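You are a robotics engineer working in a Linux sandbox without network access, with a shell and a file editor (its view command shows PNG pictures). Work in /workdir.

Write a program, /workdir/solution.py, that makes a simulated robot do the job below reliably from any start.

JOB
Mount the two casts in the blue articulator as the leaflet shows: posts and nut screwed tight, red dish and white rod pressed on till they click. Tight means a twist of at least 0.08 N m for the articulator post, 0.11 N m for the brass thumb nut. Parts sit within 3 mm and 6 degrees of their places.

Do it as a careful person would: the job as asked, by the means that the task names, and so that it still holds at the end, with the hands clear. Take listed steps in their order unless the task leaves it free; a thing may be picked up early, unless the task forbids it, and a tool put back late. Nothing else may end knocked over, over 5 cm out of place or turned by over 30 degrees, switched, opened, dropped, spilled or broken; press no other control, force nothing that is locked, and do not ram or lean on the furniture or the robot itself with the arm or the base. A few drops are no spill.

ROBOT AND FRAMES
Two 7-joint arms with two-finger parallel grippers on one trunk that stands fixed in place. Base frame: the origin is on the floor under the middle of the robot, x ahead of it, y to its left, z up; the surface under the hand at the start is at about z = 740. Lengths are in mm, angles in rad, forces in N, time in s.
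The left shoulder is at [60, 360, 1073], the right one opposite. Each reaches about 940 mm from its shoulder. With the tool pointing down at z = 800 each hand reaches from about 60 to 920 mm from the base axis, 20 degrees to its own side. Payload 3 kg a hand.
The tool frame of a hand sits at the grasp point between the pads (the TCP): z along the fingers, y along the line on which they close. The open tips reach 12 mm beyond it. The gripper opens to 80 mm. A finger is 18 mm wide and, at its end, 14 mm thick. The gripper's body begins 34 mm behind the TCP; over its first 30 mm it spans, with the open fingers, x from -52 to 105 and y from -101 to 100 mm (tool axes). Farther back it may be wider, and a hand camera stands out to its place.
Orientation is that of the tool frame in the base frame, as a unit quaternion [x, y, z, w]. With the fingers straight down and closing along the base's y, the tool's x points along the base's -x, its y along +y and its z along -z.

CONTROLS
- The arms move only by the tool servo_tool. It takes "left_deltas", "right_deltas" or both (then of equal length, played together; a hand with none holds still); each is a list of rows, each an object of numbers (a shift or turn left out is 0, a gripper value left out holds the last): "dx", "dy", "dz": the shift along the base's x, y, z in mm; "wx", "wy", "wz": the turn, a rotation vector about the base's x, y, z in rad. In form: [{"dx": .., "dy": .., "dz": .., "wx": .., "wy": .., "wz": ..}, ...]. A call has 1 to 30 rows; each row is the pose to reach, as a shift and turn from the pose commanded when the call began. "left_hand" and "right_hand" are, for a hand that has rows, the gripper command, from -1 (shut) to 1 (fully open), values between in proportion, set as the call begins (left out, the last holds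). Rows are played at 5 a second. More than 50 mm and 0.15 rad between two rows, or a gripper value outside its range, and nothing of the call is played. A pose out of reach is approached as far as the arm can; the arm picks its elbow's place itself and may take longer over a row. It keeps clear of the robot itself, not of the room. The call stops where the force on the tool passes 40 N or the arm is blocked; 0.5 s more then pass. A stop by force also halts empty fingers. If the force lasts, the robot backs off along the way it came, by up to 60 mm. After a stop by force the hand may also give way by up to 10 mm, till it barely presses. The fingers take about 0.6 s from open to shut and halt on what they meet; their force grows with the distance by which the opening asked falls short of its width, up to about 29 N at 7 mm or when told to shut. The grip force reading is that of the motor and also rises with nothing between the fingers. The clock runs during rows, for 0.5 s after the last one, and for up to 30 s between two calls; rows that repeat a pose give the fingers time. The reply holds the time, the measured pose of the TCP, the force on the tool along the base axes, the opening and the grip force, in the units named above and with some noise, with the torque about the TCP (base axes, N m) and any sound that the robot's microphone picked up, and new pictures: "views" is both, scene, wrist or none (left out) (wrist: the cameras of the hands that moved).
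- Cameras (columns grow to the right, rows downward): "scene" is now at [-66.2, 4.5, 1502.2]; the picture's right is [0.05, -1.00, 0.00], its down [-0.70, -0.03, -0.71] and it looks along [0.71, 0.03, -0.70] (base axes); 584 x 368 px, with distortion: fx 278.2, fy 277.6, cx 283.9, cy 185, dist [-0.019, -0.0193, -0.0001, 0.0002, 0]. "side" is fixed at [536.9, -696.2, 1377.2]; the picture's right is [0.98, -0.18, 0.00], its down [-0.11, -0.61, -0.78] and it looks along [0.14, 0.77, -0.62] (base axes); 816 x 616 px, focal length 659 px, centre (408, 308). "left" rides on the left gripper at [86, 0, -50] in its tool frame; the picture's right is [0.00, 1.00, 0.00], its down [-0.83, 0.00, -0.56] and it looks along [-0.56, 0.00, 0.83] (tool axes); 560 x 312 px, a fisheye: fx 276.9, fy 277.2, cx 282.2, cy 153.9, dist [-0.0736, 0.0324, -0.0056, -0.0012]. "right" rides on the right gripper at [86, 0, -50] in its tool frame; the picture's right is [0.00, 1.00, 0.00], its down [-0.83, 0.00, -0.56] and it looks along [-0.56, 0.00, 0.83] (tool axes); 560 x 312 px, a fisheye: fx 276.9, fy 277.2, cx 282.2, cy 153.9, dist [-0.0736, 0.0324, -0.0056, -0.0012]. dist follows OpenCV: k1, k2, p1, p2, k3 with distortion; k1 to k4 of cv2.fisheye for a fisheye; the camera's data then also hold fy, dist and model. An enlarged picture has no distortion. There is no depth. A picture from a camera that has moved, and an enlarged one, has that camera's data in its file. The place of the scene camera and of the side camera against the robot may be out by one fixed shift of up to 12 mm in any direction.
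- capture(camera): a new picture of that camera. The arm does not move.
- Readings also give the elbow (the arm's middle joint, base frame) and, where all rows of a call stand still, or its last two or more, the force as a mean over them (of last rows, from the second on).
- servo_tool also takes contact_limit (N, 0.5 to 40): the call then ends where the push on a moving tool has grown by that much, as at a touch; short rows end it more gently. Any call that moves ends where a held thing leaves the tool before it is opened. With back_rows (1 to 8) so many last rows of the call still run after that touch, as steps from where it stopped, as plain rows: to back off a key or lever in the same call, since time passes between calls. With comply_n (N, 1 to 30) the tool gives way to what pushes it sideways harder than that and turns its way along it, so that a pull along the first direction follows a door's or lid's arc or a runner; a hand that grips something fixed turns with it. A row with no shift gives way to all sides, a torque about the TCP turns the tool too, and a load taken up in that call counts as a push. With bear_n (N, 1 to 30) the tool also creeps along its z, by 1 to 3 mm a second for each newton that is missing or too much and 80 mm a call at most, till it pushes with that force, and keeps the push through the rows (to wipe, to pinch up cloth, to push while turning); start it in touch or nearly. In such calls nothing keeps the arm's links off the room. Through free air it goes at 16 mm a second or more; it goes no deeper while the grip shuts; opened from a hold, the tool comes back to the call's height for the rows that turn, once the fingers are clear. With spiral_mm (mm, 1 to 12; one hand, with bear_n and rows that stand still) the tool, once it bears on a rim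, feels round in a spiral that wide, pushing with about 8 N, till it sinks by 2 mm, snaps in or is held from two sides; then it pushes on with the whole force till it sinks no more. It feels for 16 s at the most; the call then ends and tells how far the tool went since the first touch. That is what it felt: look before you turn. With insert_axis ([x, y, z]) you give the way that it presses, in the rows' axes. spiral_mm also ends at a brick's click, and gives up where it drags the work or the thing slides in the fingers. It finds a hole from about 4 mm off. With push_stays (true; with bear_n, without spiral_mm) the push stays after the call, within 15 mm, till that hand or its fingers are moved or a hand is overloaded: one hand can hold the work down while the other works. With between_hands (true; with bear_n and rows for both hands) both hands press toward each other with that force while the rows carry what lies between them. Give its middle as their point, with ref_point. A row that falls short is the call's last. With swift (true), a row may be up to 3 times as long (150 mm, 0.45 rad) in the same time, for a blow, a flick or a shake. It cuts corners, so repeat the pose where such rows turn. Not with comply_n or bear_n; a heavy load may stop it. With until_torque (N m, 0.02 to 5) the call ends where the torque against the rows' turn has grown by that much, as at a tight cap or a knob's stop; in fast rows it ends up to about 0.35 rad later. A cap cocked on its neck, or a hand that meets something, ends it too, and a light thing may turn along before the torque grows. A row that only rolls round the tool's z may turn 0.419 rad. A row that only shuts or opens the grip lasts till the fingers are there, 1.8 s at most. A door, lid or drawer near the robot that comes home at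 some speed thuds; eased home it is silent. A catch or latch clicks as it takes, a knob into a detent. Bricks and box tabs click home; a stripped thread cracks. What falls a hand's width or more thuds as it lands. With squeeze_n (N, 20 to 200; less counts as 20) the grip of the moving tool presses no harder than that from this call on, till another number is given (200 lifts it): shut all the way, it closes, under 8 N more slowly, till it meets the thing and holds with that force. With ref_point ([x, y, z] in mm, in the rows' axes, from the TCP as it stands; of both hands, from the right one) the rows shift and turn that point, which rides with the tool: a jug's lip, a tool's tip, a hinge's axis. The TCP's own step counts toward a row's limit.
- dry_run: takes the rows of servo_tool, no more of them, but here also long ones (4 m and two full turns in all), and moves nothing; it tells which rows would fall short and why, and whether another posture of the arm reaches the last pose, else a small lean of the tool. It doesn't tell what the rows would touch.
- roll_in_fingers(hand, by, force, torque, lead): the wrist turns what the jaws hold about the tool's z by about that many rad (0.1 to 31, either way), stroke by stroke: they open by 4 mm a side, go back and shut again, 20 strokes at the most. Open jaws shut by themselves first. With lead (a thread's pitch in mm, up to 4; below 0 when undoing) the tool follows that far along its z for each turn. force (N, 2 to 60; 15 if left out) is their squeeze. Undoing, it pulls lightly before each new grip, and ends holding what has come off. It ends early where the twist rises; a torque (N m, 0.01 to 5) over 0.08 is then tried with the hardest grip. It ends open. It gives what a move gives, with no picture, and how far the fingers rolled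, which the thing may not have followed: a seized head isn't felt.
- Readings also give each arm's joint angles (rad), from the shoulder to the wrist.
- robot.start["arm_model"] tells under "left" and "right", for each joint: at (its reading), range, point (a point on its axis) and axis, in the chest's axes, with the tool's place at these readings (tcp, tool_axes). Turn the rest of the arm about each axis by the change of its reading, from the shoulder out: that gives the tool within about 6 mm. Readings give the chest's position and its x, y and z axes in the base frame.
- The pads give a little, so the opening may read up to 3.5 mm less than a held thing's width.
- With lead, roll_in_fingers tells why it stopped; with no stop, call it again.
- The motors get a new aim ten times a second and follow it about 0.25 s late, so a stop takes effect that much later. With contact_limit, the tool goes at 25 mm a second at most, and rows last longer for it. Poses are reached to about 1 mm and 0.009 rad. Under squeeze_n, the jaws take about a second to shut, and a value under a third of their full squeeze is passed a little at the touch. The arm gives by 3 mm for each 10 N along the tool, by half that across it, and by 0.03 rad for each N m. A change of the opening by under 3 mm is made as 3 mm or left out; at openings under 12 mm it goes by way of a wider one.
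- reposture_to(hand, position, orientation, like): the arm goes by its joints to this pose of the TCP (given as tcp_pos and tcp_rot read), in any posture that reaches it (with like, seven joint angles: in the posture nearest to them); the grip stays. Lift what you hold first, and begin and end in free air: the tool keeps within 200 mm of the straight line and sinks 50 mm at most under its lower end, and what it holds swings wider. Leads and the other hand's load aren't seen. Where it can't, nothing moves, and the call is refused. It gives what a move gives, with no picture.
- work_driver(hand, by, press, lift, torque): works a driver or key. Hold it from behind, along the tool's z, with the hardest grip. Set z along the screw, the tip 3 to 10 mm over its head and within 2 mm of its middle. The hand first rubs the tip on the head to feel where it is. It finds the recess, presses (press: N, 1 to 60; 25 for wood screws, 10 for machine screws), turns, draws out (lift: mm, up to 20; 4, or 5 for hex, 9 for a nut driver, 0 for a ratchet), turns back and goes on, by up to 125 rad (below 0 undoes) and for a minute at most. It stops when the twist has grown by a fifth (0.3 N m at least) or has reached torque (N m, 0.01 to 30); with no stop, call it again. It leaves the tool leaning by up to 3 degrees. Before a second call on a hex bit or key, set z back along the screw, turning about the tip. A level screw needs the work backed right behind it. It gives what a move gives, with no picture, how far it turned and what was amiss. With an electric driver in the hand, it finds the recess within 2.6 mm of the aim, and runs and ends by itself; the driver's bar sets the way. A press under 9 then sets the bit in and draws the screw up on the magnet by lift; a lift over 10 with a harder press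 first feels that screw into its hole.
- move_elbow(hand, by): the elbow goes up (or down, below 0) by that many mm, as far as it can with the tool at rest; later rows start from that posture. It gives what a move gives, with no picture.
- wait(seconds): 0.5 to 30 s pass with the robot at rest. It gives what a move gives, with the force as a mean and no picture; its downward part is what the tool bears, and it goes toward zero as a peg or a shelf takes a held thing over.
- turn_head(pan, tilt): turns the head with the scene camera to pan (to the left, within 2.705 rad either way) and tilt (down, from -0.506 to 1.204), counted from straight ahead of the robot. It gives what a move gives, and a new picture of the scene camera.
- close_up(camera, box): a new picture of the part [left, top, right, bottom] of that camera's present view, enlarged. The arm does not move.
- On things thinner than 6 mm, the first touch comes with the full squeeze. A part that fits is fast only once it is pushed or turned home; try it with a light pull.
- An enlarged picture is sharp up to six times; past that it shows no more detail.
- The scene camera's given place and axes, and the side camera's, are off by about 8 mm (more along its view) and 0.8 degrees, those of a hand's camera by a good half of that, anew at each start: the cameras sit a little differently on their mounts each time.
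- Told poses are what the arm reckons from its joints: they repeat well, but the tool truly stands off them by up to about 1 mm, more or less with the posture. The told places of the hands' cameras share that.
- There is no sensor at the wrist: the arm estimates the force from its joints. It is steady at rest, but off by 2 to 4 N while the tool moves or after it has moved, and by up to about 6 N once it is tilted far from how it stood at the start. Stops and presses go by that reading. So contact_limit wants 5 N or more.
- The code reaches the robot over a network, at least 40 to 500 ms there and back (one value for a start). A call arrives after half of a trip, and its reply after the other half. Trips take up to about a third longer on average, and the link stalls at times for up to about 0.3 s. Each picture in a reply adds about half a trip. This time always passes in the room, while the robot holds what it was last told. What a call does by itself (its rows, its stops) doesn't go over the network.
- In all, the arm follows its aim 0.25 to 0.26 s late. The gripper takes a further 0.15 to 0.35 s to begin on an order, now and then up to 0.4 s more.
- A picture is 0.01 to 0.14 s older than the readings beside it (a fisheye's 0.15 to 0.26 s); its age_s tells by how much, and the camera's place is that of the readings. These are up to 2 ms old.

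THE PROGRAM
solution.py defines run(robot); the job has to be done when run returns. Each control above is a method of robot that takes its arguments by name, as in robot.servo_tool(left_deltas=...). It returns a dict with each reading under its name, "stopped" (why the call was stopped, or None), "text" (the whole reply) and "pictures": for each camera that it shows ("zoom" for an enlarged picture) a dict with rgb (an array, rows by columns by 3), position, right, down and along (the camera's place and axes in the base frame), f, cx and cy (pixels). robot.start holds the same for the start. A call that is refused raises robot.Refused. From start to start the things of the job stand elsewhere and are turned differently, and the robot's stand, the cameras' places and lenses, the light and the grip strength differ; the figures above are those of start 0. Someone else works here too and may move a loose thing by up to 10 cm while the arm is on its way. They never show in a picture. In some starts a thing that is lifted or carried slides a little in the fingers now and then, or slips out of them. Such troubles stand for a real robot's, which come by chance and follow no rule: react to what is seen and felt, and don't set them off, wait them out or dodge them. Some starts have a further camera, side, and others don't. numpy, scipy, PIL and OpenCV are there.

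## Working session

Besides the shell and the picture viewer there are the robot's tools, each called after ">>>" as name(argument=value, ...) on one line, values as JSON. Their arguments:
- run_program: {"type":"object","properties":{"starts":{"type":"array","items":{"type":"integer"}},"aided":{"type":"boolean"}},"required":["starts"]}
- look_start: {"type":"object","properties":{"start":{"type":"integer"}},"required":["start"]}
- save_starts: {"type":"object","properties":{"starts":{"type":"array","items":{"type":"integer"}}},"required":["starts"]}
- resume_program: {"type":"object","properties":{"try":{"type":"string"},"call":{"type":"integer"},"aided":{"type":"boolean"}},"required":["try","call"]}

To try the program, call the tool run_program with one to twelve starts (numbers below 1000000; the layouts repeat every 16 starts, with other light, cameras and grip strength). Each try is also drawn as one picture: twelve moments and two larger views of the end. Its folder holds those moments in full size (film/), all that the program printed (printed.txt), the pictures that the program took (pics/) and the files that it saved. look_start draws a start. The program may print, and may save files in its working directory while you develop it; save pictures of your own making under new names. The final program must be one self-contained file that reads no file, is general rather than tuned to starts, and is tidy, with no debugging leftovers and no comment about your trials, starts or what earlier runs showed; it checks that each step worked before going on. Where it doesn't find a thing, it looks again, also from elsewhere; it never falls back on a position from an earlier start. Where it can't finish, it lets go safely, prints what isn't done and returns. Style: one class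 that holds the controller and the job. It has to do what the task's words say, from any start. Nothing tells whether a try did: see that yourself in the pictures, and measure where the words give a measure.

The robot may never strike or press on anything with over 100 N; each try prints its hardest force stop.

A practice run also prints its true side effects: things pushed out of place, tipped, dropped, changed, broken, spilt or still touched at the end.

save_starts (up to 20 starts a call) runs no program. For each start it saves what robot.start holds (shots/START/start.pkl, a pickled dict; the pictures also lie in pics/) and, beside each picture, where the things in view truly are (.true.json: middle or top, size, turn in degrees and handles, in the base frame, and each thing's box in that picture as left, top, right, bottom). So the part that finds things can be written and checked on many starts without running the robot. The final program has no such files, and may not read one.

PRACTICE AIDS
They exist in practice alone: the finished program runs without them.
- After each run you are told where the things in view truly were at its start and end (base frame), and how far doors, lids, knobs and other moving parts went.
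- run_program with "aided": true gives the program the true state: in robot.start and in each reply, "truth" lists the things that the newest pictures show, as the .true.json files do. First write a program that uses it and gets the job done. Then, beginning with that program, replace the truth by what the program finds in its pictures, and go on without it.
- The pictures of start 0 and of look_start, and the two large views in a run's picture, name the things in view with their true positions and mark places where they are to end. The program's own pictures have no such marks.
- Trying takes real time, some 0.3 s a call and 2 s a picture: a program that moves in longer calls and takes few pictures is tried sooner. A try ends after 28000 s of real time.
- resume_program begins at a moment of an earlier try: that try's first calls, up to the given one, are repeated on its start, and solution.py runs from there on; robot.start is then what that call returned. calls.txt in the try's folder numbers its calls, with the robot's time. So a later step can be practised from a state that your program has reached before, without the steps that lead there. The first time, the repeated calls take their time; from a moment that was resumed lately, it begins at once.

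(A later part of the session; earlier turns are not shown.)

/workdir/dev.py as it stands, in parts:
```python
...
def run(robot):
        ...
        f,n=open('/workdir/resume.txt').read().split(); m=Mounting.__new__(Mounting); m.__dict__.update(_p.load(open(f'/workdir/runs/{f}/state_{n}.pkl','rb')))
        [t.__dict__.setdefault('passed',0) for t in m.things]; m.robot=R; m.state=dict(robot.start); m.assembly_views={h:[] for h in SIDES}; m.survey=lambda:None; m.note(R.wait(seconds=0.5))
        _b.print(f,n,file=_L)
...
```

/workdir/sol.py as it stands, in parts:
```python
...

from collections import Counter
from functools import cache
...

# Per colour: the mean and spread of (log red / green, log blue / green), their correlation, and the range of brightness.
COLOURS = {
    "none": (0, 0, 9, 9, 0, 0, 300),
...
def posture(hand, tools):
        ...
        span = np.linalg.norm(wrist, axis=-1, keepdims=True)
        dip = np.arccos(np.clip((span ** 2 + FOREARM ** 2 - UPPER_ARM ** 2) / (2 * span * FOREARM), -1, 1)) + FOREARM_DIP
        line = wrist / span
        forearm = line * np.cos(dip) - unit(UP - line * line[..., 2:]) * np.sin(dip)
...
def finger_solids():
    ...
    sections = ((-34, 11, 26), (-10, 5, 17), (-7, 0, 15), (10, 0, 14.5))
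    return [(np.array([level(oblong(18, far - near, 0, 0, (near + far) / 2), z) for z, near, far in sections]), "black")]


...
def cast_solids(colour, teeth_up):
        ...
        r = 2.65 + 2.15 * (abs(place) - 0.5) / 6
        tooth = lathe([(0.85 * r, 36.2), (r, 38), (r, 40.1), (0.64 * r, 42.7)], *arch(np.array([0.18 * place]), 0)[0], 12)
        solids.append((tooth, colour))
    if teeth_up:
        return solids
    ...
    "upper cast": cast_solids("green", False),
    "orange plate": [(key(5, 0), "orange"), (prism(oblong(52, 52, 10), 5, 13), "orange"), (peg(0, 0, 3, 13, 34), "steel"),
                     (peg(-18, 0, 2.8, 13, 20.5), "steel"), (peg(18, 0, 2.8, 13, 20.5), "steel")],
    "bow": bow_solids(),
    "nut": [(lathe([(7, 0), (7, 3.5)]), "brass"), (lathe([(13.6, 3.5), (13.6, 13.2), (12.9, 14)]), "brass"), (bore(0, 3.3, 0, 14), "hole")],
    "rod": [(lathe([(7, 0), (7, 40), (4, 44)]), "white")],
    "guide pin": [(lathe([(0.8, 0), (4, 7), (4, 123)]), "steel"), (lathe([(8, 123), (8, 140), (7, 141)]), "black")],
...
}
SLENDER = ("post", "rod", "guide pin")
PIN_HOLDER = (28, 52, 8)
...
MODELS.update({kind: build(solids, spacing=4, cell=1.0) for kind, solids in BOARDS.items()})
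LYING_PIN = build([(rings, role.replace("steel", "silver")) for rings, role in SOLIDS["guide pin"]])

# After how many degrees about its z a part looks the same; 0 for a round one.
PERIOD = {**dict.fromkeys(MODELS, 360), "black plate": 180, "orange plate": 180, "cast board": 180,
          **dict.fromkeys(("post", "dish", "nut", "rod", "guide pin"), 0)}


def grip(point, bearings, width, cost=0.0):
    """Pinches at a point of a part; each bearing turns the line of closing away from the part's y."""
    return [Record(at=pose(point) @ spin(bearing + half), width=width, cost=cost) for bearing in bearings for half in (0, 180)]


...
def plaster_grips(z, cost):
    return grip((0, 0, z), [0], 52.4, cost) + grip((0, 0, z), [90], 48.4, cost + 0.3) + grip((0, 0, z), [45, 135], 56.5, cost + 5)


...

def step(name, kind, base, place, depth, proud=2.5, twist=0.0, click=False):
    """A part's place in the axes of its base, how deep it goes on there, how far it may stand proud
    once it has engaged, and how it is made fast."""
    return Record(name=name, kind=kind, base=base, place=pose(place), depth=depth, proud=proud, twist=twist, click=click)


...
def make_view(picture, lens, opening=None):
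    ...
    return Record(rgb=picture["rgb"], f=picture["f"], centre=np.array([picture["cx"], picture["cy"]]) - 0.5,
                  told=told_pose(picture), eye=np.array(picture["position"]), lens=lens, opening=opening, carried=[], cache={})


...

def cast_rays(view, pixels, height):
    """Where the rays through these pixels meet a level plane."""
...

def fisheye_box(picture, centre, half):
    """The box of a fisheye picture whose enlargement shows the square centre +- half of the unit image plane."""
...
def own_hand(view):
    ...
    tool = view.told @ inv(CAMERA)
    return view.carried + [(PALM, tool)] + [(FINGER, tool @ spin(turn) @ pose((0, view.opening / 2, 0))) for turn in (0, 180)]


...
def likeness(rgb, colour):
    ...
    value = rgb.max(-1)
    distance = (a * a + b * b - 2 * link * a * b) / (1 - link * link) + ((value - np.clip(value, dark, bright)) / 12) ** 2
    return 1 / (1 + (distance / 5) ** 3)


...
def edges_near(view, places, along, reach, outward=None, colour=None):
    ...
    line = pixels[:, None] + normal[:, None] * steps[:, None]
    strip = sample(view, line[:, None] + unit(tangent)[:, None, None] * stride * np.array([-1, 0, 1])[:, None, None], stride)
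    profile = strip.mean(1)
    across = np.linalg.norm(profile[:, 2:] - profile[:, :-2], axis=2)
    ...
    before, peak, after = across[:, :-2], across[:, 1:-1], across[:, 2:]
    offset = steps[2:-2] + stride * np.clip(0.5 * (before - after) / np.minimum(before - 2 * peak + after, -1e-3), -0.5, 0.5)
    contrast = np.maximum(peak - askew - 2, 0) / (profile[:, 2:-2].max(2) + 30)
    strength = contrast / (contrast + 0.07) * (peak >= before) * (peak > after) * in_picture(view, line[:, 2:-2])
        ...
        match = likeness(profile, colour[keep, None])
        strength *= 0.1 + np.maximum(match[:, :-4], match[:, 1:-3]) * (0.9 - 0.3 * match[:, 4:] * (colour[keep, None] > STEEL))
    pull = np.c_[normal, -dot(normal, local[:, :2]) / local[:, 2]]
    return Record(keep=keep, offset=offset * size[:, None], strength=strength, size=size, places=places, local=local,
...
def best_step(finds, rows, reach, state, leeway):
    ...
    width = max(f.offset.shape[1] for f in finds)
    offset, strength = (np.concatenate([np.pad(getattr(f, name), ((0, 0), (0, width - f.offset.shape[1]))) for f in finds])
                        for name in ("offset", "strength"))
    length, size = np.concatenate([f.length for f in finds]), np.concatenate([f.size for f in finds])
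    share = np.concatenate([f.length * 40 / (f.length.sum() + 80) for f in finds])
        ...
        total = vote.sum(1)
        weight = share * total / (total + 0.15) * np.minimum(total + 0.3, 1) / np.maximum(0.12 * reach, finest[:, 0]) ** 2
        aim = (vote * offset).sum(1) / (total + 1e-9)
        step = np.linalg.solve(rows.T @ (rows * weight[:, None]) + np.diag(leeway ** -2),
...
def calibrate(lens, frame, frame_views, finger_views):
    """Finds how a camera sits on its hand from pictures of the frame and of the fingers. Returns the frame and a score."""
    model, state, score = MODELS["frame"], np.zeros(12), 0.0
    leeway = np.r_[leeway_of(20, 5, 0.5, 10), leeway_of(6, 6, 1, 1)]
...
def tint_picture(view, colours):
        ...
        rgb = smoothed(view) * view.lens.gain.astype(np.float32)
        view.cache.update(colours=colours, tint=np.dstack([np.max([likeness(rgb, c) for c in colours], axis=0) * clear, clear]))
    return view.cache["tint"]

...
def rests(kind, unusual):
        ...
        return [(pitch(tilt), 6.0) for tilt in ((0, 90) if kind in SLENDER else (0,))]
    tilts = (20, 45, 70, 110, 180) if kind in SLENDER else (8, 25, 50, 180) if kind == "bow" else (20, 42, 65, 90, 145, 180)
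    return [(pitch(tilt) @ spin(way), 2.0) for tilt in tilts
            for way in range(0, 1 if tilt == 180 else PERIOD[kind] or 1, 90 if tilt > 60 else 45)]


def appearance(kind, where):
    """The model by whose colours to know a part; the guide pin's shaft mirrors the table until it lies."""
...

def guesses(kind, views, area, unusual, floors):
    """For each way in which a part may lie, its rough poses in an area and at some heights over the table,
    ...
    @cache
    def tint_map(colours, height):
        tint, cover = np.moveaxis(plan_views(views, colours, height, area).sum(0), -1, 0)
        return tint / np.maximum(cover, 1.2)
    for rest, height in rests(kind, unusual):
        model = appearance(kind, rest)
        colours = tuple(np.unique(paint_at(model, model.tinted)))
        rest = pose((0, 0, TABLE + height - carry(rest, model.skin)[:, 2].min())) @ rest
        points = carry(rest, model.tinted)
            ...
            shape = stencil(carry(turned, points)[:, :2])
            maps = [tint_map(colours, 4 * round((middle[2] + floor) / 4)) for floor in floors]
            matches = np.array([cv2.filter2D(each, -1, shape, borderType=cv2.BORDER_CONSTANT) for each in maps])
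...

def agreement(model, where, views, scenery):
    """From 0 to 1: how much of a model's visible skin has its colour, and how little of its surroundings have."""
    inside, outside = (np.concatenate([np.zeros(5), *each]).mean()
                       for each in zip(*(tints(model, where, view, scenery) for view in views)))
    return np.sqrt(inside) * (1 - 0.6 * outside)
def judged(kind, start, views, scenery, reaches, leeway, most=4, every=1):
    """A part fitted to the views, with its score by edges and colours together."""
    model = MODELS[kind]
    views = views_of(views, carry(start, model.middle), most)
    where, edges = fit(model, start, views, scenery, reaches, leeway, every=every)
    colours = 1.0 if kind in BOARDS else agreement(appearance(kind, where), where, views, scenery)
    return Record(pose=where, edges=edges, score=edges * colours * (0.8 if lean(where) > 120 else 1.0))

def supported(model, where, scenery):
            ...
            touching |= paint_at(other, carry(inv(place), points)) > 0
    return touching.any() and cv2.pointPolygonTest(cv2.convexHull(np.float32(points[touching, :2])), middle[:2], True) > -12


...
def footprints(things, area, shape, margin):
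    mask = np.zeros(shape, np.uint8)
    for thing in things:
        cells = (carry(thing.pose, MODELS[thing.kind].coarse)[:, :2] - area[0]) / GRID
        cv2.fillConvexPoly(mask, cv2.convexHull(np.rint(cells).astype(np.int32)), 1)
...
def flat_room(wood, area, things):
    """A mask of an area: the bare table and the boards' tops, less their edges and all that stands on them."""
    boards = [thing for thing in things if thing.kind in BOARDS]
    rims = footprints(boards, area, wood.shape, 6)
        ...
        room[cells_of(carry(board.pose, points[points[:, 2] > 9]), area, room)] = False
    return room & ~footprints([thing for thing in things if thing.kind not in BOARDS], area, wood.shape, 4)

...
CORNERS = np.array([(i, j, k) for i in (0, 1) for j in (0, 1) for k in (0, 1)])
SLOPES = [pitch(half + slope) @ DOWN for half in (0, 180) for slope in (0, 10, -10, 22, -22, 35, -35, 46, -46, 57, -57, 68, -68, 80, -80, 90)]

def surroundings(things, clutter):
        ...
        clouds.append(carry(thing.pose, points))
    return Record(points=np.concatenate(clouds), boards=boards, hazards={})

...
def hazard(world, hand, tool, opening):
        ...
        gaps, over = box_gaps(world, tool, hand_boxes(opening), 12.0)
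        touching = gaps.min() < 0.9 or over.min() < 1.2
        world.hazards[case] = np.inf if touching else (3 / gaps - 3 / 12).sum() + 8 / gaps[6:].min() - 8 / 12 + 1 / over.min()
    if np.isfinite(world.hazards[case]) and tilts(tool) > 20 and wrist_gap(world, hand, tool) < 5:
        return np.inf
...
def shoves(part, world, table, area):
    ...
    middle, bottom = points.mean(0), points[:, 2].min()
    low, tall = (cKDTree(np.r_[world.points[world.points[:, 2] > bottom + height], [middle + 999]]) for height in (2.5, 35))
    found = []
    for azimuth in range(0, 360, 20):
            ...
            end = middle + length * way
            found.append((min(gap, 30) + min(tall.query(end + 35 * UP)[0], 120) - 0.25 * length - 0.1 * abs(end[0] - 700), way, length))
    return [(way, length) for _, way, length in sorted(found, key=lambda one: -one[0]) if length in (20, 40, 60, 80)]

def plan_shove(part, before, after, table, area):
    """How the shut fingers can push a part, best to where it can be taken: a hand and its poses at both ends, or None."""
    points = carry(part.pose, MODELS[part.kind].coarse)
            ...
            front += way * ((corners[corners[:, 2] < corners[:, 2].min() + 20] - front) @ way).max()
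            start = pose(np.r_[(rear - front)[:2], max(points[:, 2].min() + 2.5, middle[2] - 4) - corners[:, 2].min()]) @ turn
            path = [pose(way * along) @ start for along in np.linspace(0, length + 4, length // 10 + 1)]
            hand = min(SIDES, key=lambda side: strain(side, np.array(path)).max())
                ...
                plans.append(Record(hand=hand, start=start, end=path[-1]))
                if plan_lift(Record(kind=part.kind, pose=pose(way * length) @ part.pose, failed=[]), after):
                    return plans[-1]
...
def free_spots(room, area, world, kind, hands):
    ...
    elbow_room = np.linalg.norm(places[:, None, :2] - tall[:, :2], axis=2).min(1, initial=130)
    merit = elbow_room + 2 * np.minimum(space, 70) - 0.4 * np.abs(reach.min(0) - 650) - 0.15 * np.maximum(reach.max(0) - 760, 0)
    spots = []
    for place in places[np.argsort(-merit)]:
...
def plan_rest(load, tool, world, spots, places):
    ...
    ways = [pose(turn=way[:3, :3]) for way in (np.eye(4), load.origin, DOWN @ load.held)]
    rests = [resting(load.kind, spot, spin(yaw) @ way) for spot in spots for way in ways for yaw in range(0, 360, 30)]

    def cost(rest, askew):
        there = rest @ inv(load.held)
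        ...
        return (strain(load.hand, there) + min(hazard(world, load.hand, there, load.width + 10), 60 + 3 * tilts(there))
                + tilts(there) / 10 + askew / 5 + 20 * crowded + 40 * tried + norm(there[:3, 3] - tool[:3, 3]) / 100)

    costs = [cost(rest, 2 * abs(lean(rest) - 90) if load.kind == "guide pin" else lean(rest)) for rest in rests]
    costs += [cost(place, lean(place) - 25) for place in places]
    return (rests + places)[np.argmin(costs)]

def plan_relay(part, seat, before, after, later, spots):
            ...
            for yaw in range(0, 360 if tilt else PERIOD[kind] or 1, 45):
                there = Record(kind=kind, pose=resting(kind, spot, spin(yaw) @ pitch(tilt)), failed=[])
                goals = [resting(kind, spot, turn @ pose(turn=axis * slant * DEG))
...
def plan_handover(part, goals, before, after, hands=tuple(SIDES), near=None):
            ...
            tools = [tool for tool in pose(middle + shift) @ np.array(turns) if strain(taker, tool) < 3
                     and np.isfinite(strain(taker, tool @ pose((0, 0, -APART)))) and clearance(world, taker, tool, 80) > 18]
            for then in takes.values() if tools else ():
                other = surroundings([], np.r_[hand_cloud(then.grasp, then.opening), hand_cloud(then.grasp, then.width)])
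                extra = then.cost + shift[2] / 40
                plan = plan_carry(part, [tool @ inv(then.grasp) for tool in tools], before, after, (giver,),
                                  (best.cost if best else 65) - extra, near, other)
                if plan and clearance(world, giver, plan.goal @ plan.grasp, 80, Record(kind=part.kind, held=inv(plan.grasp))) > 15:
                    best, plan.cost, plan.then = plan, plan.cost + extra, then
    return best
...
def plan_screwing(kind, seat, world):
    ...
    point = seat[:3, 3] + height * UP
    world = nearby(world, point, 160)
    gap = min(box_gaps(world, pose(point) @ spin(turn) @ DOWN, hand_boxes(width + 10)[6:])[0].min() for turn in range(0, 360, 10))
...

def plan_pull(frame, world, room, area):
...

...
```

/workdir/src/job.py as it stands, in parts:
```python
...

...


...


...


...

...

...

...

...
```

```bash
cd /workdir && cat > e11.py <<'E'
from sub import *
import re
def rsub(f,a,b):
    p=f'/workdir/src/{f}.py'; s=open(p).read(); t=re.sub(a,b,s); assert t!=s,(f,a); open(p,'w').write(t)
# arm
sub('arm','''        dip = np.arccos(np.clip((span ** 2 + FOREARM ** 2 - UPPER_ARM ** 2) / (2 * span * FOREARM), -1, 1)) + FOREARM_DIP
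''','''        cosine = (span ** 2 + FOREARM ** 2 - UPPER_ARM ** 2) / (2 * span * FOREARM)
        dip = np.arccos(np.clip(cosine, -1, 1)) + FOREARM_DIP
''')
sub('arm','''    return [(np.array([level(oblong(18, far - near, 0, 0, (near + far) / 2), z) for z, near, far in sections]), "black")]
''','''    rings = [level(oblong(18, far - near, 0, 0, (near + far) / 2), z) for z, near, far in sections]
    return [(np.array(rings), "black")]
''')
# geo
sub('geo','''# Per colour: the mean and spread of (log red / green, log blue / green), their correlation, and the range of brightness.
''','''# Per colour: the means and spreads of log(red / green) and log(blue / green), their correlation,
# and the range of brightness.
''')
# parts
sub('parts','''        tooth = lathe([(0.85 * r, 36.2), (r, 38), (r, 40.1), (0.64 * r, 42.7)], *arch(np.array([0.18 * place]), 0)[0], 12)
        solids.append((tooth, colour))
''','''        x, y = arch(np.array([0.18 * place]), 0)[0]
        solids.append((lathe([(0.85 * r, 36.2), (r, 38), (r, 40.1), (0.64 * r, 42.7)], x, y, 12), colour))
''')
sub('parts','''(prism(oblong(52, 52, 10), 5, 13), "orange"), (peg(0, 0, 3, 13, 34), "steel"),
''','''(prism(oblong(52, 52, 10), 5, 13), "orange"),
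                     (peg(0, 0, 3, 13, 34), "steel"),
''')
sub('parts','''(12.9, 14)]), "brass"), (bore(0, 3.3, 0, 14), "hole")],''','''(12.9, 14)]), "brass"),
            (bore(0, 3.3, 0, 14), "hole")],''')
sub('parts','''width=width, cost=cost) for bearing in bearings for half in (0, 180)]''','''width=width, cost=cost)
            for bearing in bearings for half in (0, 180)]''')
sub('parts','''    return grip((0, 0, z), [0], 52.4, cost) + grip((0, 0, z), [90], 48.4, cost + 0.3) + grip((0, 0, z), [45, 135], 56.5, cost + 5)
''','''    return (grip((0, 0, z), [0], 52.4, cost) + grip((0, 0, z), [90], 48.4, cost + 0.3)
            + grip((0, 0, z), [45, 135], 56.5, cost + 5))
''')
sub('parts','''depth=depth, proud=proud, twist=twist, click=click)''','''depth=depth, proud=proud,
                  twist=twist, click=click)''')
sub('parts','def step(','def leaflet_step(')
rsub('parts',r'\n    step\(',r'\n    leaflet_step(')
sub('parts','''def grip(point''','''def thing(kind, where):
    """A thing on the table: the step that has mounted it, the tool poses that failed to grip it,
    how often it went from hand to hand, and whether it has to be searched for."""
    return Record(kind=kind, pose=where, step=None, failed=[], passed=0, lost=False)


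def middle_of(part):
    return carry(part.pose, MODELS[part.kind].middle)


def askew(kind, where):
    """By how many degrees a part is turned about its z from the nearest way in which it looks unturned."""
    return wrap(heading(where), PERIOD[kind]) if PERIOD[kind] else 0


def grip(point''')
# sight
between('sight','def cast_rays','def fisheye_box','')
sub('sight','''eye=np.array(picture["position"]), lens=lens, opening=opening, carried=[], cache={})''','''eye=np.array(picture["position"]), lens=lens, opening=opening,
                  carried=[], cache={})''')
sub('sight','''    return view.carried + [(PALM, tool)] + [(FINGER, tool @ spin(turn) @ pose((0, view.opening / 2, 0))) for turn in (0, 180)]
''','''    fingers = [(FINGER, tool @ spin(turn) @ pose((0, view.opening / 2, 0))) for turn in (0, 180)]
    return view.carried + [(PALM, tool)] + fingers
''')
sub('sight','''    distance = (a * a + b * b - 2 * link * a * b) / (1 - link * link) + ((value - np.clip(value, dark, bright)) / 12) ** 2
''','''    distance = (a * a + b * b - 2 * link * a * b) / (1 - link * link)
    distance = distance + ((value - np.clip(value, dark, bright)) / 12) ** 2
''')
sub('sight','''    strip = sample(view, line[:, None] + unit(tangent)[:, None, None] * stride * np.array([-1, 0, 1])[:, None, None], stride)
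''','''    beside = unit(tangent)[:, None, None] * stride * np.array([-1, 0, 1])[:, None, None]
    strip = sample(view, line[:, None] + beside, stride)
''')
sub('sight','''    offset = steps[2:-2] + stride * np.clip(0.5 * (before - after) / np.minimum(before - 2 * peak + after, -1e-3), -0.5, 0.5)
''','''    crest = 0.5 * (before - after) / np.minimum(before - 2 * peak + after, -1e-3)
    offset = steps[2:-2] + stride * np.clip(crest, -0.5, 0.5)
''')
sub('sight','''        strength *= 0.1 + np.maximum(match[:, :-4], match[:, 1:-3]) * (0.9 - 0.3 * match[:, 4:] * (colour[keep, None] > STEEL))
''','''        inside, outside = np.maximum(match[:, :-4], match[:, 1:-3]), match[:, 4:] * (colour[keep, None] > STEEL)
        strength *= 0.1 + inside * (0.9 - 0.3 * outside)
''')
sub('sight','''    offset, strength = (np.concatenate([np.pad(getattr(f, name), ((0, 0), (0, width - f.offset.shape[1]))) for f in finds])
                        for name in ("offset", "strength"))
''','''    offset, strength = np.concatenate([np.pad([f.offset, f.strength], ((0, 0), (0, 0), (0, width - f.offset.shape[1])))
                                       for f in finds], axis=1)
''')
sub('sight','''        weight = share * total / (total + 0.15) * np.minimum(total + 0.3, 1) / np.maximum(0.12 * reach, finest[:, 0]) ** 2
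''','''        trust = total / (total + 0.15) * np.minimum(total + 0.3, 1)
        weight = share * trust / np.maximum(0.12 * reach, finest[:, 0]) ** 2
''')
sub('sight','''from pictures of the frame and of the fingers. Returns the frame and a score."""''','''from pictures of the frame and of the fingers.
    Returns the frame's pose and a score."""''')
# find
sub('find','''        view.cache.update(colours=colours, tint=np.dstack([np.max([likeness(rgb, c) for c in colours], axis=0) * clear, clear]))
''','''        tint = np.max([likeness(rgb, colour) for colour in colours], axis=0)
        view.cache.update(colours=colours, tint=np.dstack([tint * clear, clear]))
''')
sub('find','''    tilts = (20, 45, 70, 110, 180) if kind in SLENDER else (8, 25, 50, 180) if kind == "bow" else (20, 42, 65, 90, 145, 180)
    return [(pitch(tilt) @ spin(way), 2.0) for tilt in tilts
''','''    angles = (8, 25, 50, 180) if kind == "bow" else (20, 42, 65, 90, 145, 180)
    return [(pitch(tilt) @ spin(way), 2.0) for tilt in ((20, 45, 70, 110, 180) if kind in SLENDER else angles)
''')
sub('find','''    return touching.any() and cv2.pointPolygonTest(cv2.convexHull(np.float32(points[touching, :2])), middle[:2], True) > -12
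''','''    feet = np.float32(points[touching, :2])
    return len(feet) > 0 and cv2.pointPolygonTest(cv2.convexHull(feet), middle[:2], True) > -12
''')
sub('find','''    for thing in things:
        cells = (carry(thing.pose, MODELS[thing.kind].coarse)''','''    for one in things:
        cells = (carry(one.pose, MODELS[one.kind].coarse)''')
sub('find','[thing for thing in things if thing.kind in BOARDS]','[one for one in things if one.kind in BOARDS]')
sub('find','[thing for thing in things if thing.kind not in BOARDS]','[one for one in things if one.kind not in BOARDS]')
# plan
sub('plan','''for half in (0, 180) for slope in (0, 10''','''for half in (0, 180)
          for slope in (0, 10''')
between('plan','    for thing in things:','    return Record(points=np.concatenate(clouds)','''    for one in things:
        model = MODELS[one.kind]
        points = model.coarse
        if one.kind in BOARDS:
            boards.append((inv(one.pose), model.high[:2]))
            points = points[(points[:, 2] > 9) | (np.abs(points[:, :2]) > model.high[:2] - 2).any(1)]
        clouds.append(carry(one.pose, points))
''')
sub('plan','''        touching = gaps.min() < 0.9 or over.min() < 1.2
        world.hazards[case] = np.inf if touching else (3 / gaps - 3 / 12).sum() + 8 / gaps[6:].min() - 8 / 12 + 1 / over.min()
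''','''        if gaps.min() < 0.9 or over.min() < 1.2:
            world.hazards[case] = np.inf
        else:
            world.hazards[case] = (3 / gaps - 3 / 12).sum() + 8 / gaps[6:].min() - 8 / 12 + 1 / over.min()
''')
sub('plan','''[middle + 999]]) for height in (2.5, 35))''','''[middle + 999]])
                 for height in (2.5, 35))''')
sub('plan','''            found.append((min(gap, 30) + min(tall.query(end + 35 * UP)[0], 120) - 0.25 * length - 0.1 * abs(end[0] - 700), way, length))
''','''            room = min(gap, 30) + min(tall.query(end + 35 * UP)[0], 120)
            found.append((room - 0.25 * length - 0.1 * abs(end[0] - 700), way, length))
''')
sub('plan','''best to where it can be taken: a hand and its poses at both ends, or None."""''','''best to where it can be taken.
    Returns a hand and its poses at both ends, or None."""''')
sub('plan','''            start = pose(np.r_[(rear - front)[:2], max(points[:, 2].min() + 2.5, middle[2] - 4) - corners[:, 2].min()]) @ turn
''','''            height = max(points[:, 2].min() + 2.5, middle[2] - 4) - corners[:, 2].min()
            start = pose(np.r_[(rear - front)[:2], height]) @ turn
''')
sub('plan','''    merit = elbow_room + 2 * np.minimum(space, 70) - 0.4 * np.abs(reach.min(0) - 650) - 0.15 * np.maximum(reach.max(0) - 760, 0)
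''','''    effort = 0.4 * np.abs(reach.min(0) - 650) + 0.15 * np.maximum(reach.max(0) - 760, 0)
    merit = elbow_room + 2 * np.minimum(space, 70) - effort
''')
sub('plan','''@ pose((0, 0, -APART)))) and clearance(world, taker, tool, 80) > 18]''','''@ pose((0, 0, -APART))))
                     and clearance(world, taker, tool, 80) > 18]''')
sub('plan','''                other = surroundings([], np.r_[hand_cloud(then.grasp, then.opening), hand_cloud(then.grasp, then.width)])
''','''                cloud = np.r_[hand_cloud(then.grasp, then.opening), hand_cloud(then.grasp, then.width)]
''')
sub('plan','''- extra, near, other)
                if plan and clearance(world, giver, plan.goal @ plan.grasp, 80, Record(kind=part.kind, held=inv(plan.grasp))) > 15:
''','''- extra, near, surroundings([], cloud))
                load = plan and Record(kind=part.kind, held=inv(plan.grasp))
                if plan and clearance(world, giver, plan.goal @ plan.grasp, 80, load) > 15:
''')
sub('plan','''    world = nearby(world, point, 160)
    gap = min(box_gaps(world, pose(point) @ spin(turn) @ DOWN, hand_boxes(width + 10)[6:])[0].min() for turn in range(0, 360, 10))
''','''    world, body = nearby(world, point, 160), hand_boxes(width + 10)[6:]
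    gap = min(box_gaps(world, pose(point) @ spin(turn) @ DOWN, body)[0].min() for turn in range(0, 360, 10))
''')
sub('plan','''"""How far to draw the frame toward its front, within a mask of an area, so that the hands can screw the parts on."""''','''"""How far to draw the frame toward its front, within a mask of an area, for the hands to screw the parts on."""''')
sub('plan','''for m, p in scenery if norm(carry(p, m.middle) - point)''','''for m, p in scenery
               if norm(carry(p, m.middle) - point)''')
sub('plan','''        cost = path[:, 2, 3].mean() + 0.12 * norm(way) * abs(bulge) + 1.5 * toward_edge.mean() + strain(hand, path).max()
''','''        detour = 0.12 * norm(way) * abs(bulge) + 1.5 * toward_edge.mean()
        cost = path[:, 2, 3].mean() + detour + strain(hand, path).max()
''')
sub('plan','''    rests = [resting(load.kind''','''    on_spots = [resting(load.kind''')
sub('plan','''for spot in spots for way in ways for yaw in range(0, 360, 30)]''','''
                for spot in spots for way in ways for yaw in range(0, 360, 30)]''')
sub('plan','spin(yaw) @ way) \n','spin(yaw) @ way)\n')
sub('plan','else lean(rest)) for rest in rests]','else lean(rest)) for rest in on_spots]')
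sub('plan','return (rests + places)[','return (on_spots + places)[')
sub('plan','def cost(rest, askew):','def cost(rest, slant):')
sub('plan','+ askew / 5 +','+ slant / 5 +')
sub('plan','''        apart = np.arccos(''','''        angle = np.arccos(''')
sub('plan','22 + slope) - apart, 0)','22 + slope) - angle, 0)')
sub('plan','''    model = MODELS[part.kind]
    point = carry(part.pose, model.middle)
    cases''','''    model, point = MODELS[part.kind], middle_of(part)
    cases''')
sub('plan','''    for height in np.arange(max(start[2, 3], goal[2, 3]), TABLE + 400, 20):
''','''    lowest = max(start[2, 3], goal[2, 3])
    for height in np.arange(lowest, max(lowest + 1, TABLE + 400), 20):
''')
sub('plan','''                if plan_lift(Record(kind=part.kind, pose=pose(way * length) @ part.pose, failed=[]), after):''','''                if plan_lift(thing(part.kind, pose(way * length) @ part.pose), after):''')
sub('plan','''Record(kind=kind, pose=resting(kind, spot, spin(yaw) @ pitch(tilt)), failed=[])''','''thing(kind, resting(kind, spot, spin(yaw) @ pitch(tilt)))''')
# job
between('job','\n\nclass Setback','def headroom','''
# Raised where something went otherwise than planned, so that the step is begun anew.
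Setback = RuntimeError


''')
sub('head','from collections import Counter','from collections import Counter, defaultdict')
sub('job','self.assembly_views = {hand: [] for hand in SIDES}','self.assembly_views = defaultdict(list)')
rsub('job',r'self\.assembly_views = \{side: \[\] for side in SIDES\}','self.assembly_views.clear()')
sub('job','''            rows = [dict(zip(ROW_KEYS, map(float, np.r_[p[:3, 3] - base[:3, 3], rotvec(p @ inv(base))]))) for p in chunk]
''','''            moves = [np.r_[p[:3, 3] - base[:3, 3], rotvec(p @ inv(base))] for p in chunk]
            rows = [dict(zip(ROW_KEYS, move.tolist())) for move in moves]
''')
sub('job','''"""Moves through free air, by a way that keeps clear of all known things. Alone, it parks the other hand first."""''','''"""Moves through free air, clear of all known things. To be alone, it parks the other hand first."""''')
sub('job','''        turn = Rotation.from_matrix(tool[:3, :3]).as_quat()
        self.note(self.robot.reposture_to(hand=hand, position=tool[:3, 3].tolist(), orientation=turn.tolist(), like=EASY_JOINTS))
''','''        place, turn = tool[:3, 3].tolist(), Rotation.from_matrix(tool[:3, :3]).as_quat().tolist()
        self.note(self.robot.reposture_to(hand=hand, position=place, orientation=turn, like=EASY_JOINTS))
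''')
sub('job','''            starts = [pose((*pin.pose[:2, 3], TABLE + 8)) @ spin(yaw) @ inv(pose(PIN_HOLDER)) for yaw in range(0, 360, 6)]
''','''            holder = pose((*pin.pose[:2, 3], TABLE + 8))
            starts = [holder @ spin(yaw) @ inv(pose(PIN_HOLDER)) for yaw in range(0, 360, 6)]
''')
sub('job','''        scenery, area = self.scenery(part), np.maximum(area, [(self.table_edge - 40, -np.inf), (self.table_edge + 40, -np.inf)])
''','''        scenery = self.scenery(part)
        area = np.maximum(area, [(self.table_edge - 40, -np.inf), (self.table_edge + 40, -np.inf)])
''')
sub('job','''            top = max(one.pose[2, 3] + MODELS[one.kind].high[2] for one in self.mounted.values() if one.kind not in SLENDER)
''','''            broad = [one for one in self.mounted.values() if one.kind not in SLENDER]
            top = max(one.pose[2, 3] + MODELS[one.kind].high[2] for one in broad)
''')
sub('job','''"""Fits the frame anew and takes all that is on it along. Returns how far it moved, or None if it isn't there."""''','''"""Fits the frame anew and takes all that is on it along. Returns how far it moved, or None if it is gone."""''')
sub('job','''hand=hand, origin=part.pose, tried=[])''','''hand=hand,
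                           origin=part.pose, tried=[])''')
sub('job','''        slides = [(0, 0), (8, 0), (16, 0), (24, 0), (32, 0)] + [(slide, turn) for slide in (0, 8) for turn in (14, -14, 28, -28, 45, -45)]
''','''        slides = [(slide, 0) for slide in (0, 8, 16, 24, 32)]
        slides += [(slide, turn) for slide in (0, 8) for turn in (14, -14, 28, -28, 45, -45)]
''')
sub('job','''        return free_spots(flat_room(self.wood, self.area, self.others(part) + list(ghosts)), self.area, world, part.kind, hands)
''','''        room = flat_room(self.wood, self.area, self.others(part) + list(ghosts))
        return free_spots(room, self.area, world, part.kind, hands)
''')
sub('job','''        first = plan_relay(part, seats(self.frame.pose)[one.name], self.world(), after, surroundings(later, self.clutter),
                           self.spots_for(part, after, SIDES, later + [part]))
        if first:
            plan = self.reach_for(first, lambda hand, near: plan_carry(part, first.goals, self.world(), after, (hand,), near=near))
''','''        first = plan_relay(part, seats(self.frame.pose)[one.name], self.world(), after,
                           surroundings(later, self.clutter), self.spots_for(part, after, SIDES, later + [part]))
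        if first:
            plan = self.reach_for(first, lambda hand, near:
                                  plan_carry(part, first.goals, self.world(), after, (hand,), near=near))
''')
sub('job','''            self.travel(plan.then.hand, plan.goal @ plan.then.grasp @ pose((0, 0, -APART)), plan.then.opening, alone=False)
''','''            ready = plan.goal @ plan.then.grasp @ pose((0, 0, -APART))
            self.travel(plan.then.hand, ready, plan.then.opening, alone=False)
''')
sub('job','''        if plan_lift(part, self.world()) and (self.relay(part) or self.carry_off(part)):
            return True
        def distance(other):
            return norm(carry(other.pose, MODELS[other.kind].middle) - carry(part.pose, MODELS[part.kind].middle))
        neighbours = sorted((other for other in self.loose() if other is not part and distance(other) < 160), key=distance)
        movable = [other for other in neighbours if plan_lift(other, self.world())]
''','''        def distance(other):
            return norm(middle_of(other) - middle_of(part))

        if plan_lift(part, self.world()) and (self.relay(part) or self.carry_off(part)):
            return True
        movable = [other for other in sorted(self.loose(), key=distance)
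                   if other is not part and distance(other) < 160 and plan_lift(other, self.world())]
''')
sub('job','''        room = ndimage.binary_erosion(self.wood, iterations=6) & ~footprints(self.others(*assembly), self.area, self.wood.shape, 5)
''','''        taken = footprints(self.others(*assembly), self.area, self.wood.shape, 5)
        room = ndimage.binary_erosion(self.wood, iterations=6) & ~taken
''')
sub('job','''        plans = [plan_carry(each, alike(one.kind, self.seat(one)), self.world(), self.world(each),
                            (hand,) if hand else tuple(SIDES), near=near) for each in ([part] if part else self.loose(one.kind))]
''','''        goals, hands = alike(one.kind, self.seat(one)), (hand,) if hand else tuple(SIDES)
        plans = [plan_carry(each, goals, self.world(), self.world(each), hands, near=near)
                 for each in ([part] if part else self.loose(one.kind))]
''')
sub('job','''            if not np.isfinite(strain(hand, better) + hazard(self.world(), hand, raised(better, 1), self.load.width + 9)):''','''            if np.isinf(strain(hand, better) + hazard(self.world(), hand, raised(better, 1), self.load.width + 9)):''')
sub('job','''        askew = wrap(heading(off), PERIOD[one.kind]) if PERIOD[one.kind] else 0
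        return norm((carry(off, middle) - middle)[:2]) < 2.9 and -4 < off[2, 3] < highest and lean(off) < 5.5 and abs(askew) < 5
''','''        return (norm((carry(off, middle) - middle)[:2]) < 2.9 and -4 < off[2, 3] < highest
                and lean(off) < 5.5 and abs(askew(one.kind, off)) < 5)
''')
sub('job','''spin((wrap(heading(off), PERIOD[one.kind]) if PERIOD[one.kind] else 0) - heading(off))''','''spin(askew(one.kind, off) - heading(off))''')
sub('job','''        middle = carry(part.pose, MODELS[one.kind].middle)
        tool = upright_tool(hand, np.r_[(seat + middle)[:2] / 2, seat[2] + height + np.clip(part.pose[2, 3] - seat[2], 0, 6)])
''','''        proud = np.clip(part.pose[2, 3] - seat[2], 0, 6)
        tool = upright_tool(hand, np.r_[(seat + middle_of(part))[:2] / 2, seat[2] + height + proud])
''')
sub('job','''        _, hand, roll = min((float(strain(hand, upright_tool(hand, top, roll))) + hazard(world, hand, upright_tool(hand, top, roll), 0),
                             hand, roll) for hand in SIDES for roll in range(-120, 121, 30))
        tool = upright_tool(hand, top, roll)
''','''        ways = [(hand, upright_tool(hand, top, roll)) for hand in SIDES for roll in range(-120, 121, 30)]
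        hand, tool = min(ways, key=lambda way: strain(*way) + hazard(world, *way, 0))
''')
sub('job','''            self.set_down(plan_rest(load, self.tool(load.hand), world, self.spots_for(load.part, world, [load.hand]), places))
''','''            spots = self.spots_for(load.part, world, [load.hand])
            self.set_down(plan_rest(load, self.tool(load.hand), world, spots, places))
''')
sub('job','''        print("Not done: " + ", ".join(one.name for one in self.undone()) if self.undone() else "The casts are mounted.")
''','''        left = ", ".join(one.name for one in self.undone())
        print(f"Not done: {left}." if left else "The casts are mounted.")
''')
sub('job','carry(plan.part.pose, MODELS[one.kind].middle)','middle_of(plan.part)')
rsub('job',r'carry\(part\.pose, (MODELS\[part\.kind\]|model)\.middle\)','middle_of(part)')
sub('job','''            return self.tool(hand)[2, 3] - goal[2, 3]
''','''            return self.tool(hand)[2, 3] - goal[2, 3]

''')
sub('dev.py',"m.assembly_views={h:[] for h in SIDES}","m.assembly_views=defaultdict(list); m.__dict__.setdefault('table_edge',522)")
sub('st.py',"for t in m.things]; return m","for t in m.things]; m.__dict__.setdefault('table_edge',522); return m")
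E
python e11.py && python build.py && awk 'length>120{print FILENAME":"FNR":"$0}' src/*.py; python t36.py | tail -6; sed -n 1,30p src/job.py
```

```text
[415, 417, 420] 0.45 (631.0 -133.2 750.7|y64.9 l83.3) err 0 true 0.55/0.45 3s
[431, 433, 435] 0.32 (678.8 -34.5 766.2|y-119.0 l94.8) err 31 true 0.39/0.31 8s
[445, 447, 449] 0.47 (631.4 -133.9 751.8|y65.1 l83.1) err 2 true 0.58/0.48 3s
[482, 484, 486] 0.52 (631.5 -133.0 753.2|y65.0 l83.3) err 3 true 0.62/0.53 2s
[501, 503] 0.48 (645.3 -109.4 757.3|y85.7 l98.4) err 30 true 0.58/0.45 3s
[539, 542, 545] 0.31 (705.0 -28.1 732.9|y161.0 l29.8) err 64 true 0.32/0.15 7s
# ---------------------------------------------------------------- the controller and the job

ROW_KEYS = ("dx", "dy", "dz", "wx", "wy", "wz")
SURVEY_ORDER = ("bow", "orange plate", "bite record", "dish", "lower cast", "upper cast", "black plate", "nut",
                "post", "post", "guide pin", "rod", "cast board")
SEEN = 0.24
ATTEMPTS = 12

# Raised where something went otherwise than planned, so that the step is begun anew.
Setback = RuntimeError


def headroom(kind):
    return 55 if kind == "guide pin" else 32


class Mounting:
    """Drives the two arms through the leaflet's steps."""

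    def __init__(self, robot):
        self.robot = robot
        self.state = dict(robot.start)
        self.fisheyes = {hand: robot.capture(camera=hand)["pictures"][hand] for hand in SIDES}
        self.lenses = {name: Record(mount=np.eye(4), gain=np.ones(3)) for name in (*SIDES, "scene")}
        self.at_work = set()
        self.load = None
        self.things = []
        self.mounted = {}
        self.fast = set()
        self.clicked = self.frame_is_near = False
```

```bash
cd /workdir && cat t31.py && python - <<'E'
from sub import *
between('find','def supported(','def best_fit(','''def supported(model, where, scenery):
    """Whether a part's middle is about over the places at which it nearly touches the ground or the scenery."""
    points = carry(where, model.coarse) - 6 * UP
    middle, touching = points.mean(0), points[:, 2] < TABLE + 8
    for other, place in scenery:
        if norm(carry(place, other.middle) - middle) < other.radius + model.radius:
            touching |= paint_at(other, carry(inv(place), points)) > 0
    feet, margin = np.float32(points[touching, :2]), max(12, 0.33 * model.radius)
    return len(feet) > 0 and cv2.pointPolygonTest(cv2.convexHull(feet), middle[:2], True) > -margin


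''')
E
python build.py; nproc; free -g | head -2
```

```text
from st import *
import time
ims=[]
for run in sys.argv[1:]:
    m=state(run,47); V=vws(run,0,47); V=V[2:8]+V[12:18]; old=m.clutter; t=time.time()
    m.take_stock(m.frame.pose,V); print(run,len(old),len(m.clutter),[(t.kind,f(t.pose)) for t in m.things if t.kind in BOARDS or t.lost],time.time()-t)
    pickle.dump((m.things,m.clutter,m.wood),open(f'stock{run[3:]}.pkl','wb'))
    im=np.zeros((*m.wood.shape,3),np.uint8); im[m.wood]=(90,60,30)
    for p in old: cv2.circle(im,tuple(((p[:2]-m.area[0])/GRID).astype(int)),2,(0,0,200),-1)
    for p in m.clutter: cv2.circle(im,tuple(((p[:2]-m.area[0])/GRID).astype(int)),2,(0,int(min(p[2]-740,75)*3.3),0) if p[2]<830 else (255,0,0),-1)
    for t in m.things:
        for p in carry(t.pose,MODELS[t.kind].coarse): cv2.circle(im,tuple(((p[:2]-m.area[0])/GRID).astype(int)),0,(255,255,255) if t.kind not in BOARDS else (120,120,120))
    ims.append(np.rot90(im[::-1]))
Image.fromarray(np.concatenate([np.concatenate(ims[:2],1),np.concatenate(ims[2:],1)],0)).save('m.png')
import resource; print(resource.getrusage(resource.RUSAGE_SELF).ru_maxrss/1e3)
2
               total        used        free      shared  buff/cache   available
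Mem:               3           0           3           0           0           3
```

```bash
cd /workdir && cat > t37.py <<'E'
from st import *
import time
for run in sys.argv[1:]:
    n=min(int(x.split('_')[-1][:-4]) for x in glob.glob(folder(run)+'/state_*'))
    m=state(run,n); V=vws(run,0,n); V=V[2:8]+V[12:18]; old=m.things; t=time.time()
    m.take_stock(m.frame.pose,V)
    diff=[(a.kind,round(min(norm(middle_of(a)-middle_of(b)) for b in old if b.kind==a.kind) if any(b.kind==a.kind for b in old) else -1,1),'LOST'*bool(a.lost)) for a in m.things]
    print(run,n,[x for x in diff if abs(x[1])>1 or x[2]],len(old),len(m.things),'edge %.0f'%m.table_edge,'%.0fs'%(time.time()-t),flush=True)
E
(python t37.py 21:24 21:26 21:35 21:45 20:18 20:23 20:28 > o1.txt 2>&1 &) ; python t37.py 21:25 21:32 21:37 21:46 20:17 20:20 20:22 20:31 > o2.txt 2>&1; sleep 20; cat o1.txt o2.txt
```

```text
21:24 47 [] 15 15 edge 521 29s
21:26 47 [] 15 15 edge 525 25s
21:35 47 [] 15 15 edge 572 17s
21:45 47 [] 15 15 edge 523 16s
20:18 47 [('guide pin', 417.6, '')] 15 14 edge 525 23s
20:23 47 [] 15 15 edge 570 15s
20:28 47 [] 14 15 edge 521 18s
21:25 47 [] 15 15 edge 522 16s
21:32 47 [('guide pin', 205.8, '')] 15 14 edge 529 15s
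21:37 47 [('guide pin', 397.2, '')] 15 14 edge 522 24s
21:46 47 [] 15 15 edge 524 18s
20:17 47 [('nut', 1.2, '')] 15 15 edge 572 17s
20:20 47 [('dish', 1.2, '')] 15 15 edge 521 21s
20:22 47 [] 14 15 edge 526 15s
20:31 47 [('post', 1.6, '')] 15 15 edge 524 16s
```

```bash
cd /workdir && cat > t38.py <<'E'
from st import *
ims=[]
for run in sys.argv[1:]:
    m=state(run,47); V=vws(run,0,47); V=V[2:8]+V[12:18]; pin=m.loose('guide pin')[0]
    sc=[(MODELS[t.kind],t.pose) for t in m.things[:11]]
    r=find_any_way('guide pin',V,m.area+[(20,80),(-60,-80)],sc)
    tr=judged('guide pin',pin.pose,V,sc,(3,2,1.5),leeway_of(2,2,2,2))
    print(run,'%.2f/%.2f'%(r.edges,r.score),f(r.pose),'true %.2f/%.2f'%(tr.edges,tr.score),f(tr.pose))
    ims.append(draw(views_of(V,carry(r.pose,MODELS['guide pin'].middle),1)[0],[('guide pin',r.pose)]))
mont('/workdir/m.png',ims,3,0.75)
E
python t38.py 20:18 21:32 21:37
```

```text
20:18 0.61/0.42 (957.7 78.5 748.3|y98.6 l89.8) true 0.39/0.36 (727.0 -203.0 747.7|y0.9 l0.4)
21:32 0.61/0.41 (923.1 -2.4 747.6|y-88.2 l89.6) true 0.50/0.43 (749.9 -150.3 748.1|y3.3 l1.3)
21:37 0.68/0.62 (520.6 60.4 750.2|y89.2 l87.5) true 0.40/0.36 (729.3 -202.3 748.6|y6.3 l0.8)
```

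View /workdir/m.png

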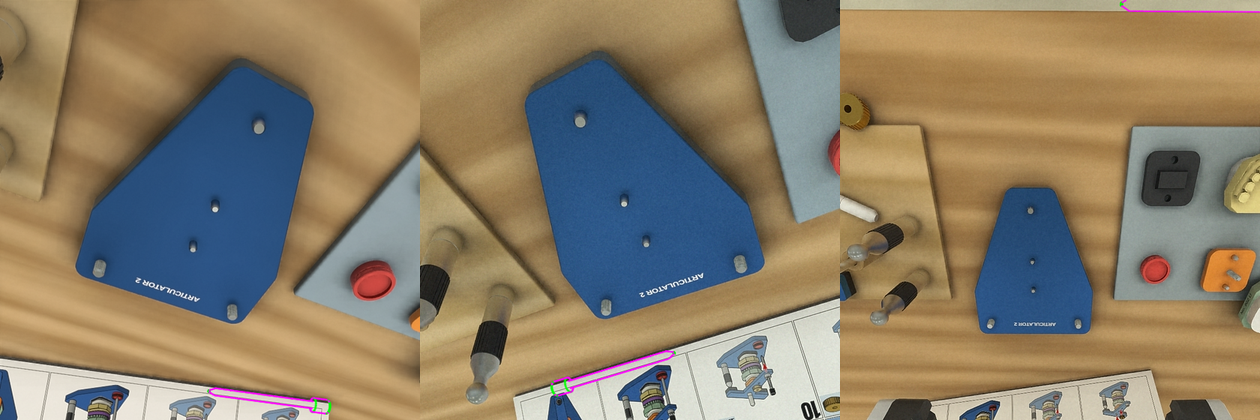

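```bash
cd /workdir && cat > e12.py <<'E'
from sub import *
sub('parts','''LYING_PIN = build([(rings, role.replace("steel", "silver")) for rings, role in SOLIDS["guide pin"]])
''','''
# The guide pin's shaft mirrors the table while it stands, and has a colour of its own once it lies.
MODELS["fallen pin"] = build([(rings, role.replace("steel", "silver")) for rings, role in SOLIDS["guide pin"]])
''')
sub('parts','SLENDER = ("post", "rod", "guide pin")','SLENDER = ("post", "rod", "guide pin", "fallen pin")')
sub('parts','dict.fromkeys(("post", "dish", "nut", "rod", "guide pin"), 0)','dict.fromkeys(("dish", "nut", *SLENDER), 0)')
between('find','def appearance(','def guesses(','')
sub('find','''    @cache
    def tint_map(colours, height):''','''    model = MODELS[kind]
    colours = tuple(np.unique(paint_at(model, model.tinted)))

    @cache
    def tint_map(height):''')
sub('find','''        model = appearance(kind, rest)
        colours = tuple(np.unique(paint_at(model, model.tinted)))
''','')
sub('find','tint_map(colours, 4 *','tint_map(4 *')
sub('find','''agreement(appearance(kind, where), where, views, scenery)
''','''agreement(model, where, views, scenery)
    if kind == "fallen pin":
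        colours = np.sqrt(colours * agreement(MODELS["guide pin"], where, views, scenery))
''')
sub('job','''        scenery = self.scenery(part)
        area = np.maximum(''','''        scenery, kinds = self.scenery(part), [part.kind] + ["fallen pin"] * (part.kind == "guide pin")
        area = np.maximum(''')
sub('job','fits = [find_any_way(part.kind, views, area, scenery, (0, 8), 0.42)]','fits = [find_any_way(kind, views, area, scenery, (0, 8), 0.42) for kind in kinds]')
sub('job','''            fits.append(find_any_way(part.kind, views, around, scenery, np.arange(14, top - TABLE + 6, 8), 0.42))
''','''            floors = np.arange(14, top - TABLE + 6, 8)
            fits += [find_any_way(kind, views, around, scenery, floors, 0.42) for kind in kinds]
''')
E
python e12.py && python build.py && cat > t39.py <<'E'
from st import *
import time
for run in sys.argv[1:]:
    m=state(run,47); V=vws(run,0,47); V=V[2:8]+V[12:18]; pin=m.loose('guide pin')[0]; t=time.time()
    r=m.spot(pin,V,m.area)
    print(run,'%.2f/%.2f'%(r.edges,r.score),f(r.pose),'err %.0f'%norm(r.pose[:3,3]-pin.pose[:3,3]),'%.0fs'%(time.time()-t),flush=True)
E
(python t39.py 20:18 21:32 21:37 21:24 21:26 21:35 21:45 21:25 > o1.txt 2>&1 &); python t36.py | tail -6; python t37.py 20:18 21:32 21:37; sleep 15; cat o1.txt
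```

```text
[415, 417, 420] 0.43 (689.2 41.9 977.7|y133.9 l176.0) err 185 true 0.55/0.44 15s
[431, 433, 435] 0.31 (712.4 -84.3 746.3|y4.3 l4.7) err 77 true 0.39/0.30 14s
[445, 447, 449] 0.44 (631.3 -133.8 751.7|y77.3 l83.1) err 2 true 0.58/0.47 6s
[482, 484, 486] 0.50 (631.5 -132.9 753.2|y64.2 l83.3) err 3 true 0.62/0.49 5s
[501, 503] 0.24 (596.8 -3.4 721.9|y176.1 l52.3) err 138 true 0.58/0.44 14s
[539, 542, 545] 0.31 (705.0 -28.1 732.9|y161.0 l29.8) err 64 true 0.32/0.11 14s
20:18 47 [] 15 15 edge 525 24s
21:32 47 [] 15 15 edge 529 15s
21:37 47 [] 15 15 edge 522 23s
20:18 0.47/0.43 (727.0 -203.0 747.7|y-1.0 l0.4) err 0 6s
21:32 0.59/0.50 (749.9 -150.4 748.1|y4.4 l1.3) err 0 6s
21:37 0.48/0.42 (728.9 -201.7 748.5|y4.7 l0.6) err 1 16s
21:24 0.53/0.47 (727.7 -103.0 747.7|y0.7 l0.3) err 0 6s
21:26 0.58/0.54 (727.8 -102.9 747.9|y3.8 l1.3) err 0 6s
21:35 0.56/0.50 (779.0 -102.5 748.5|y-7.3 l0.2) err 0 6s
21:45 0.50/0.42 (730.6 -154.4 748.0|y-16.1 l1.7) err 0 17s
21:25 0.48/0.43 (728.6 -151.7 748.0|y-3.4 l0.4) err 0 6s
```

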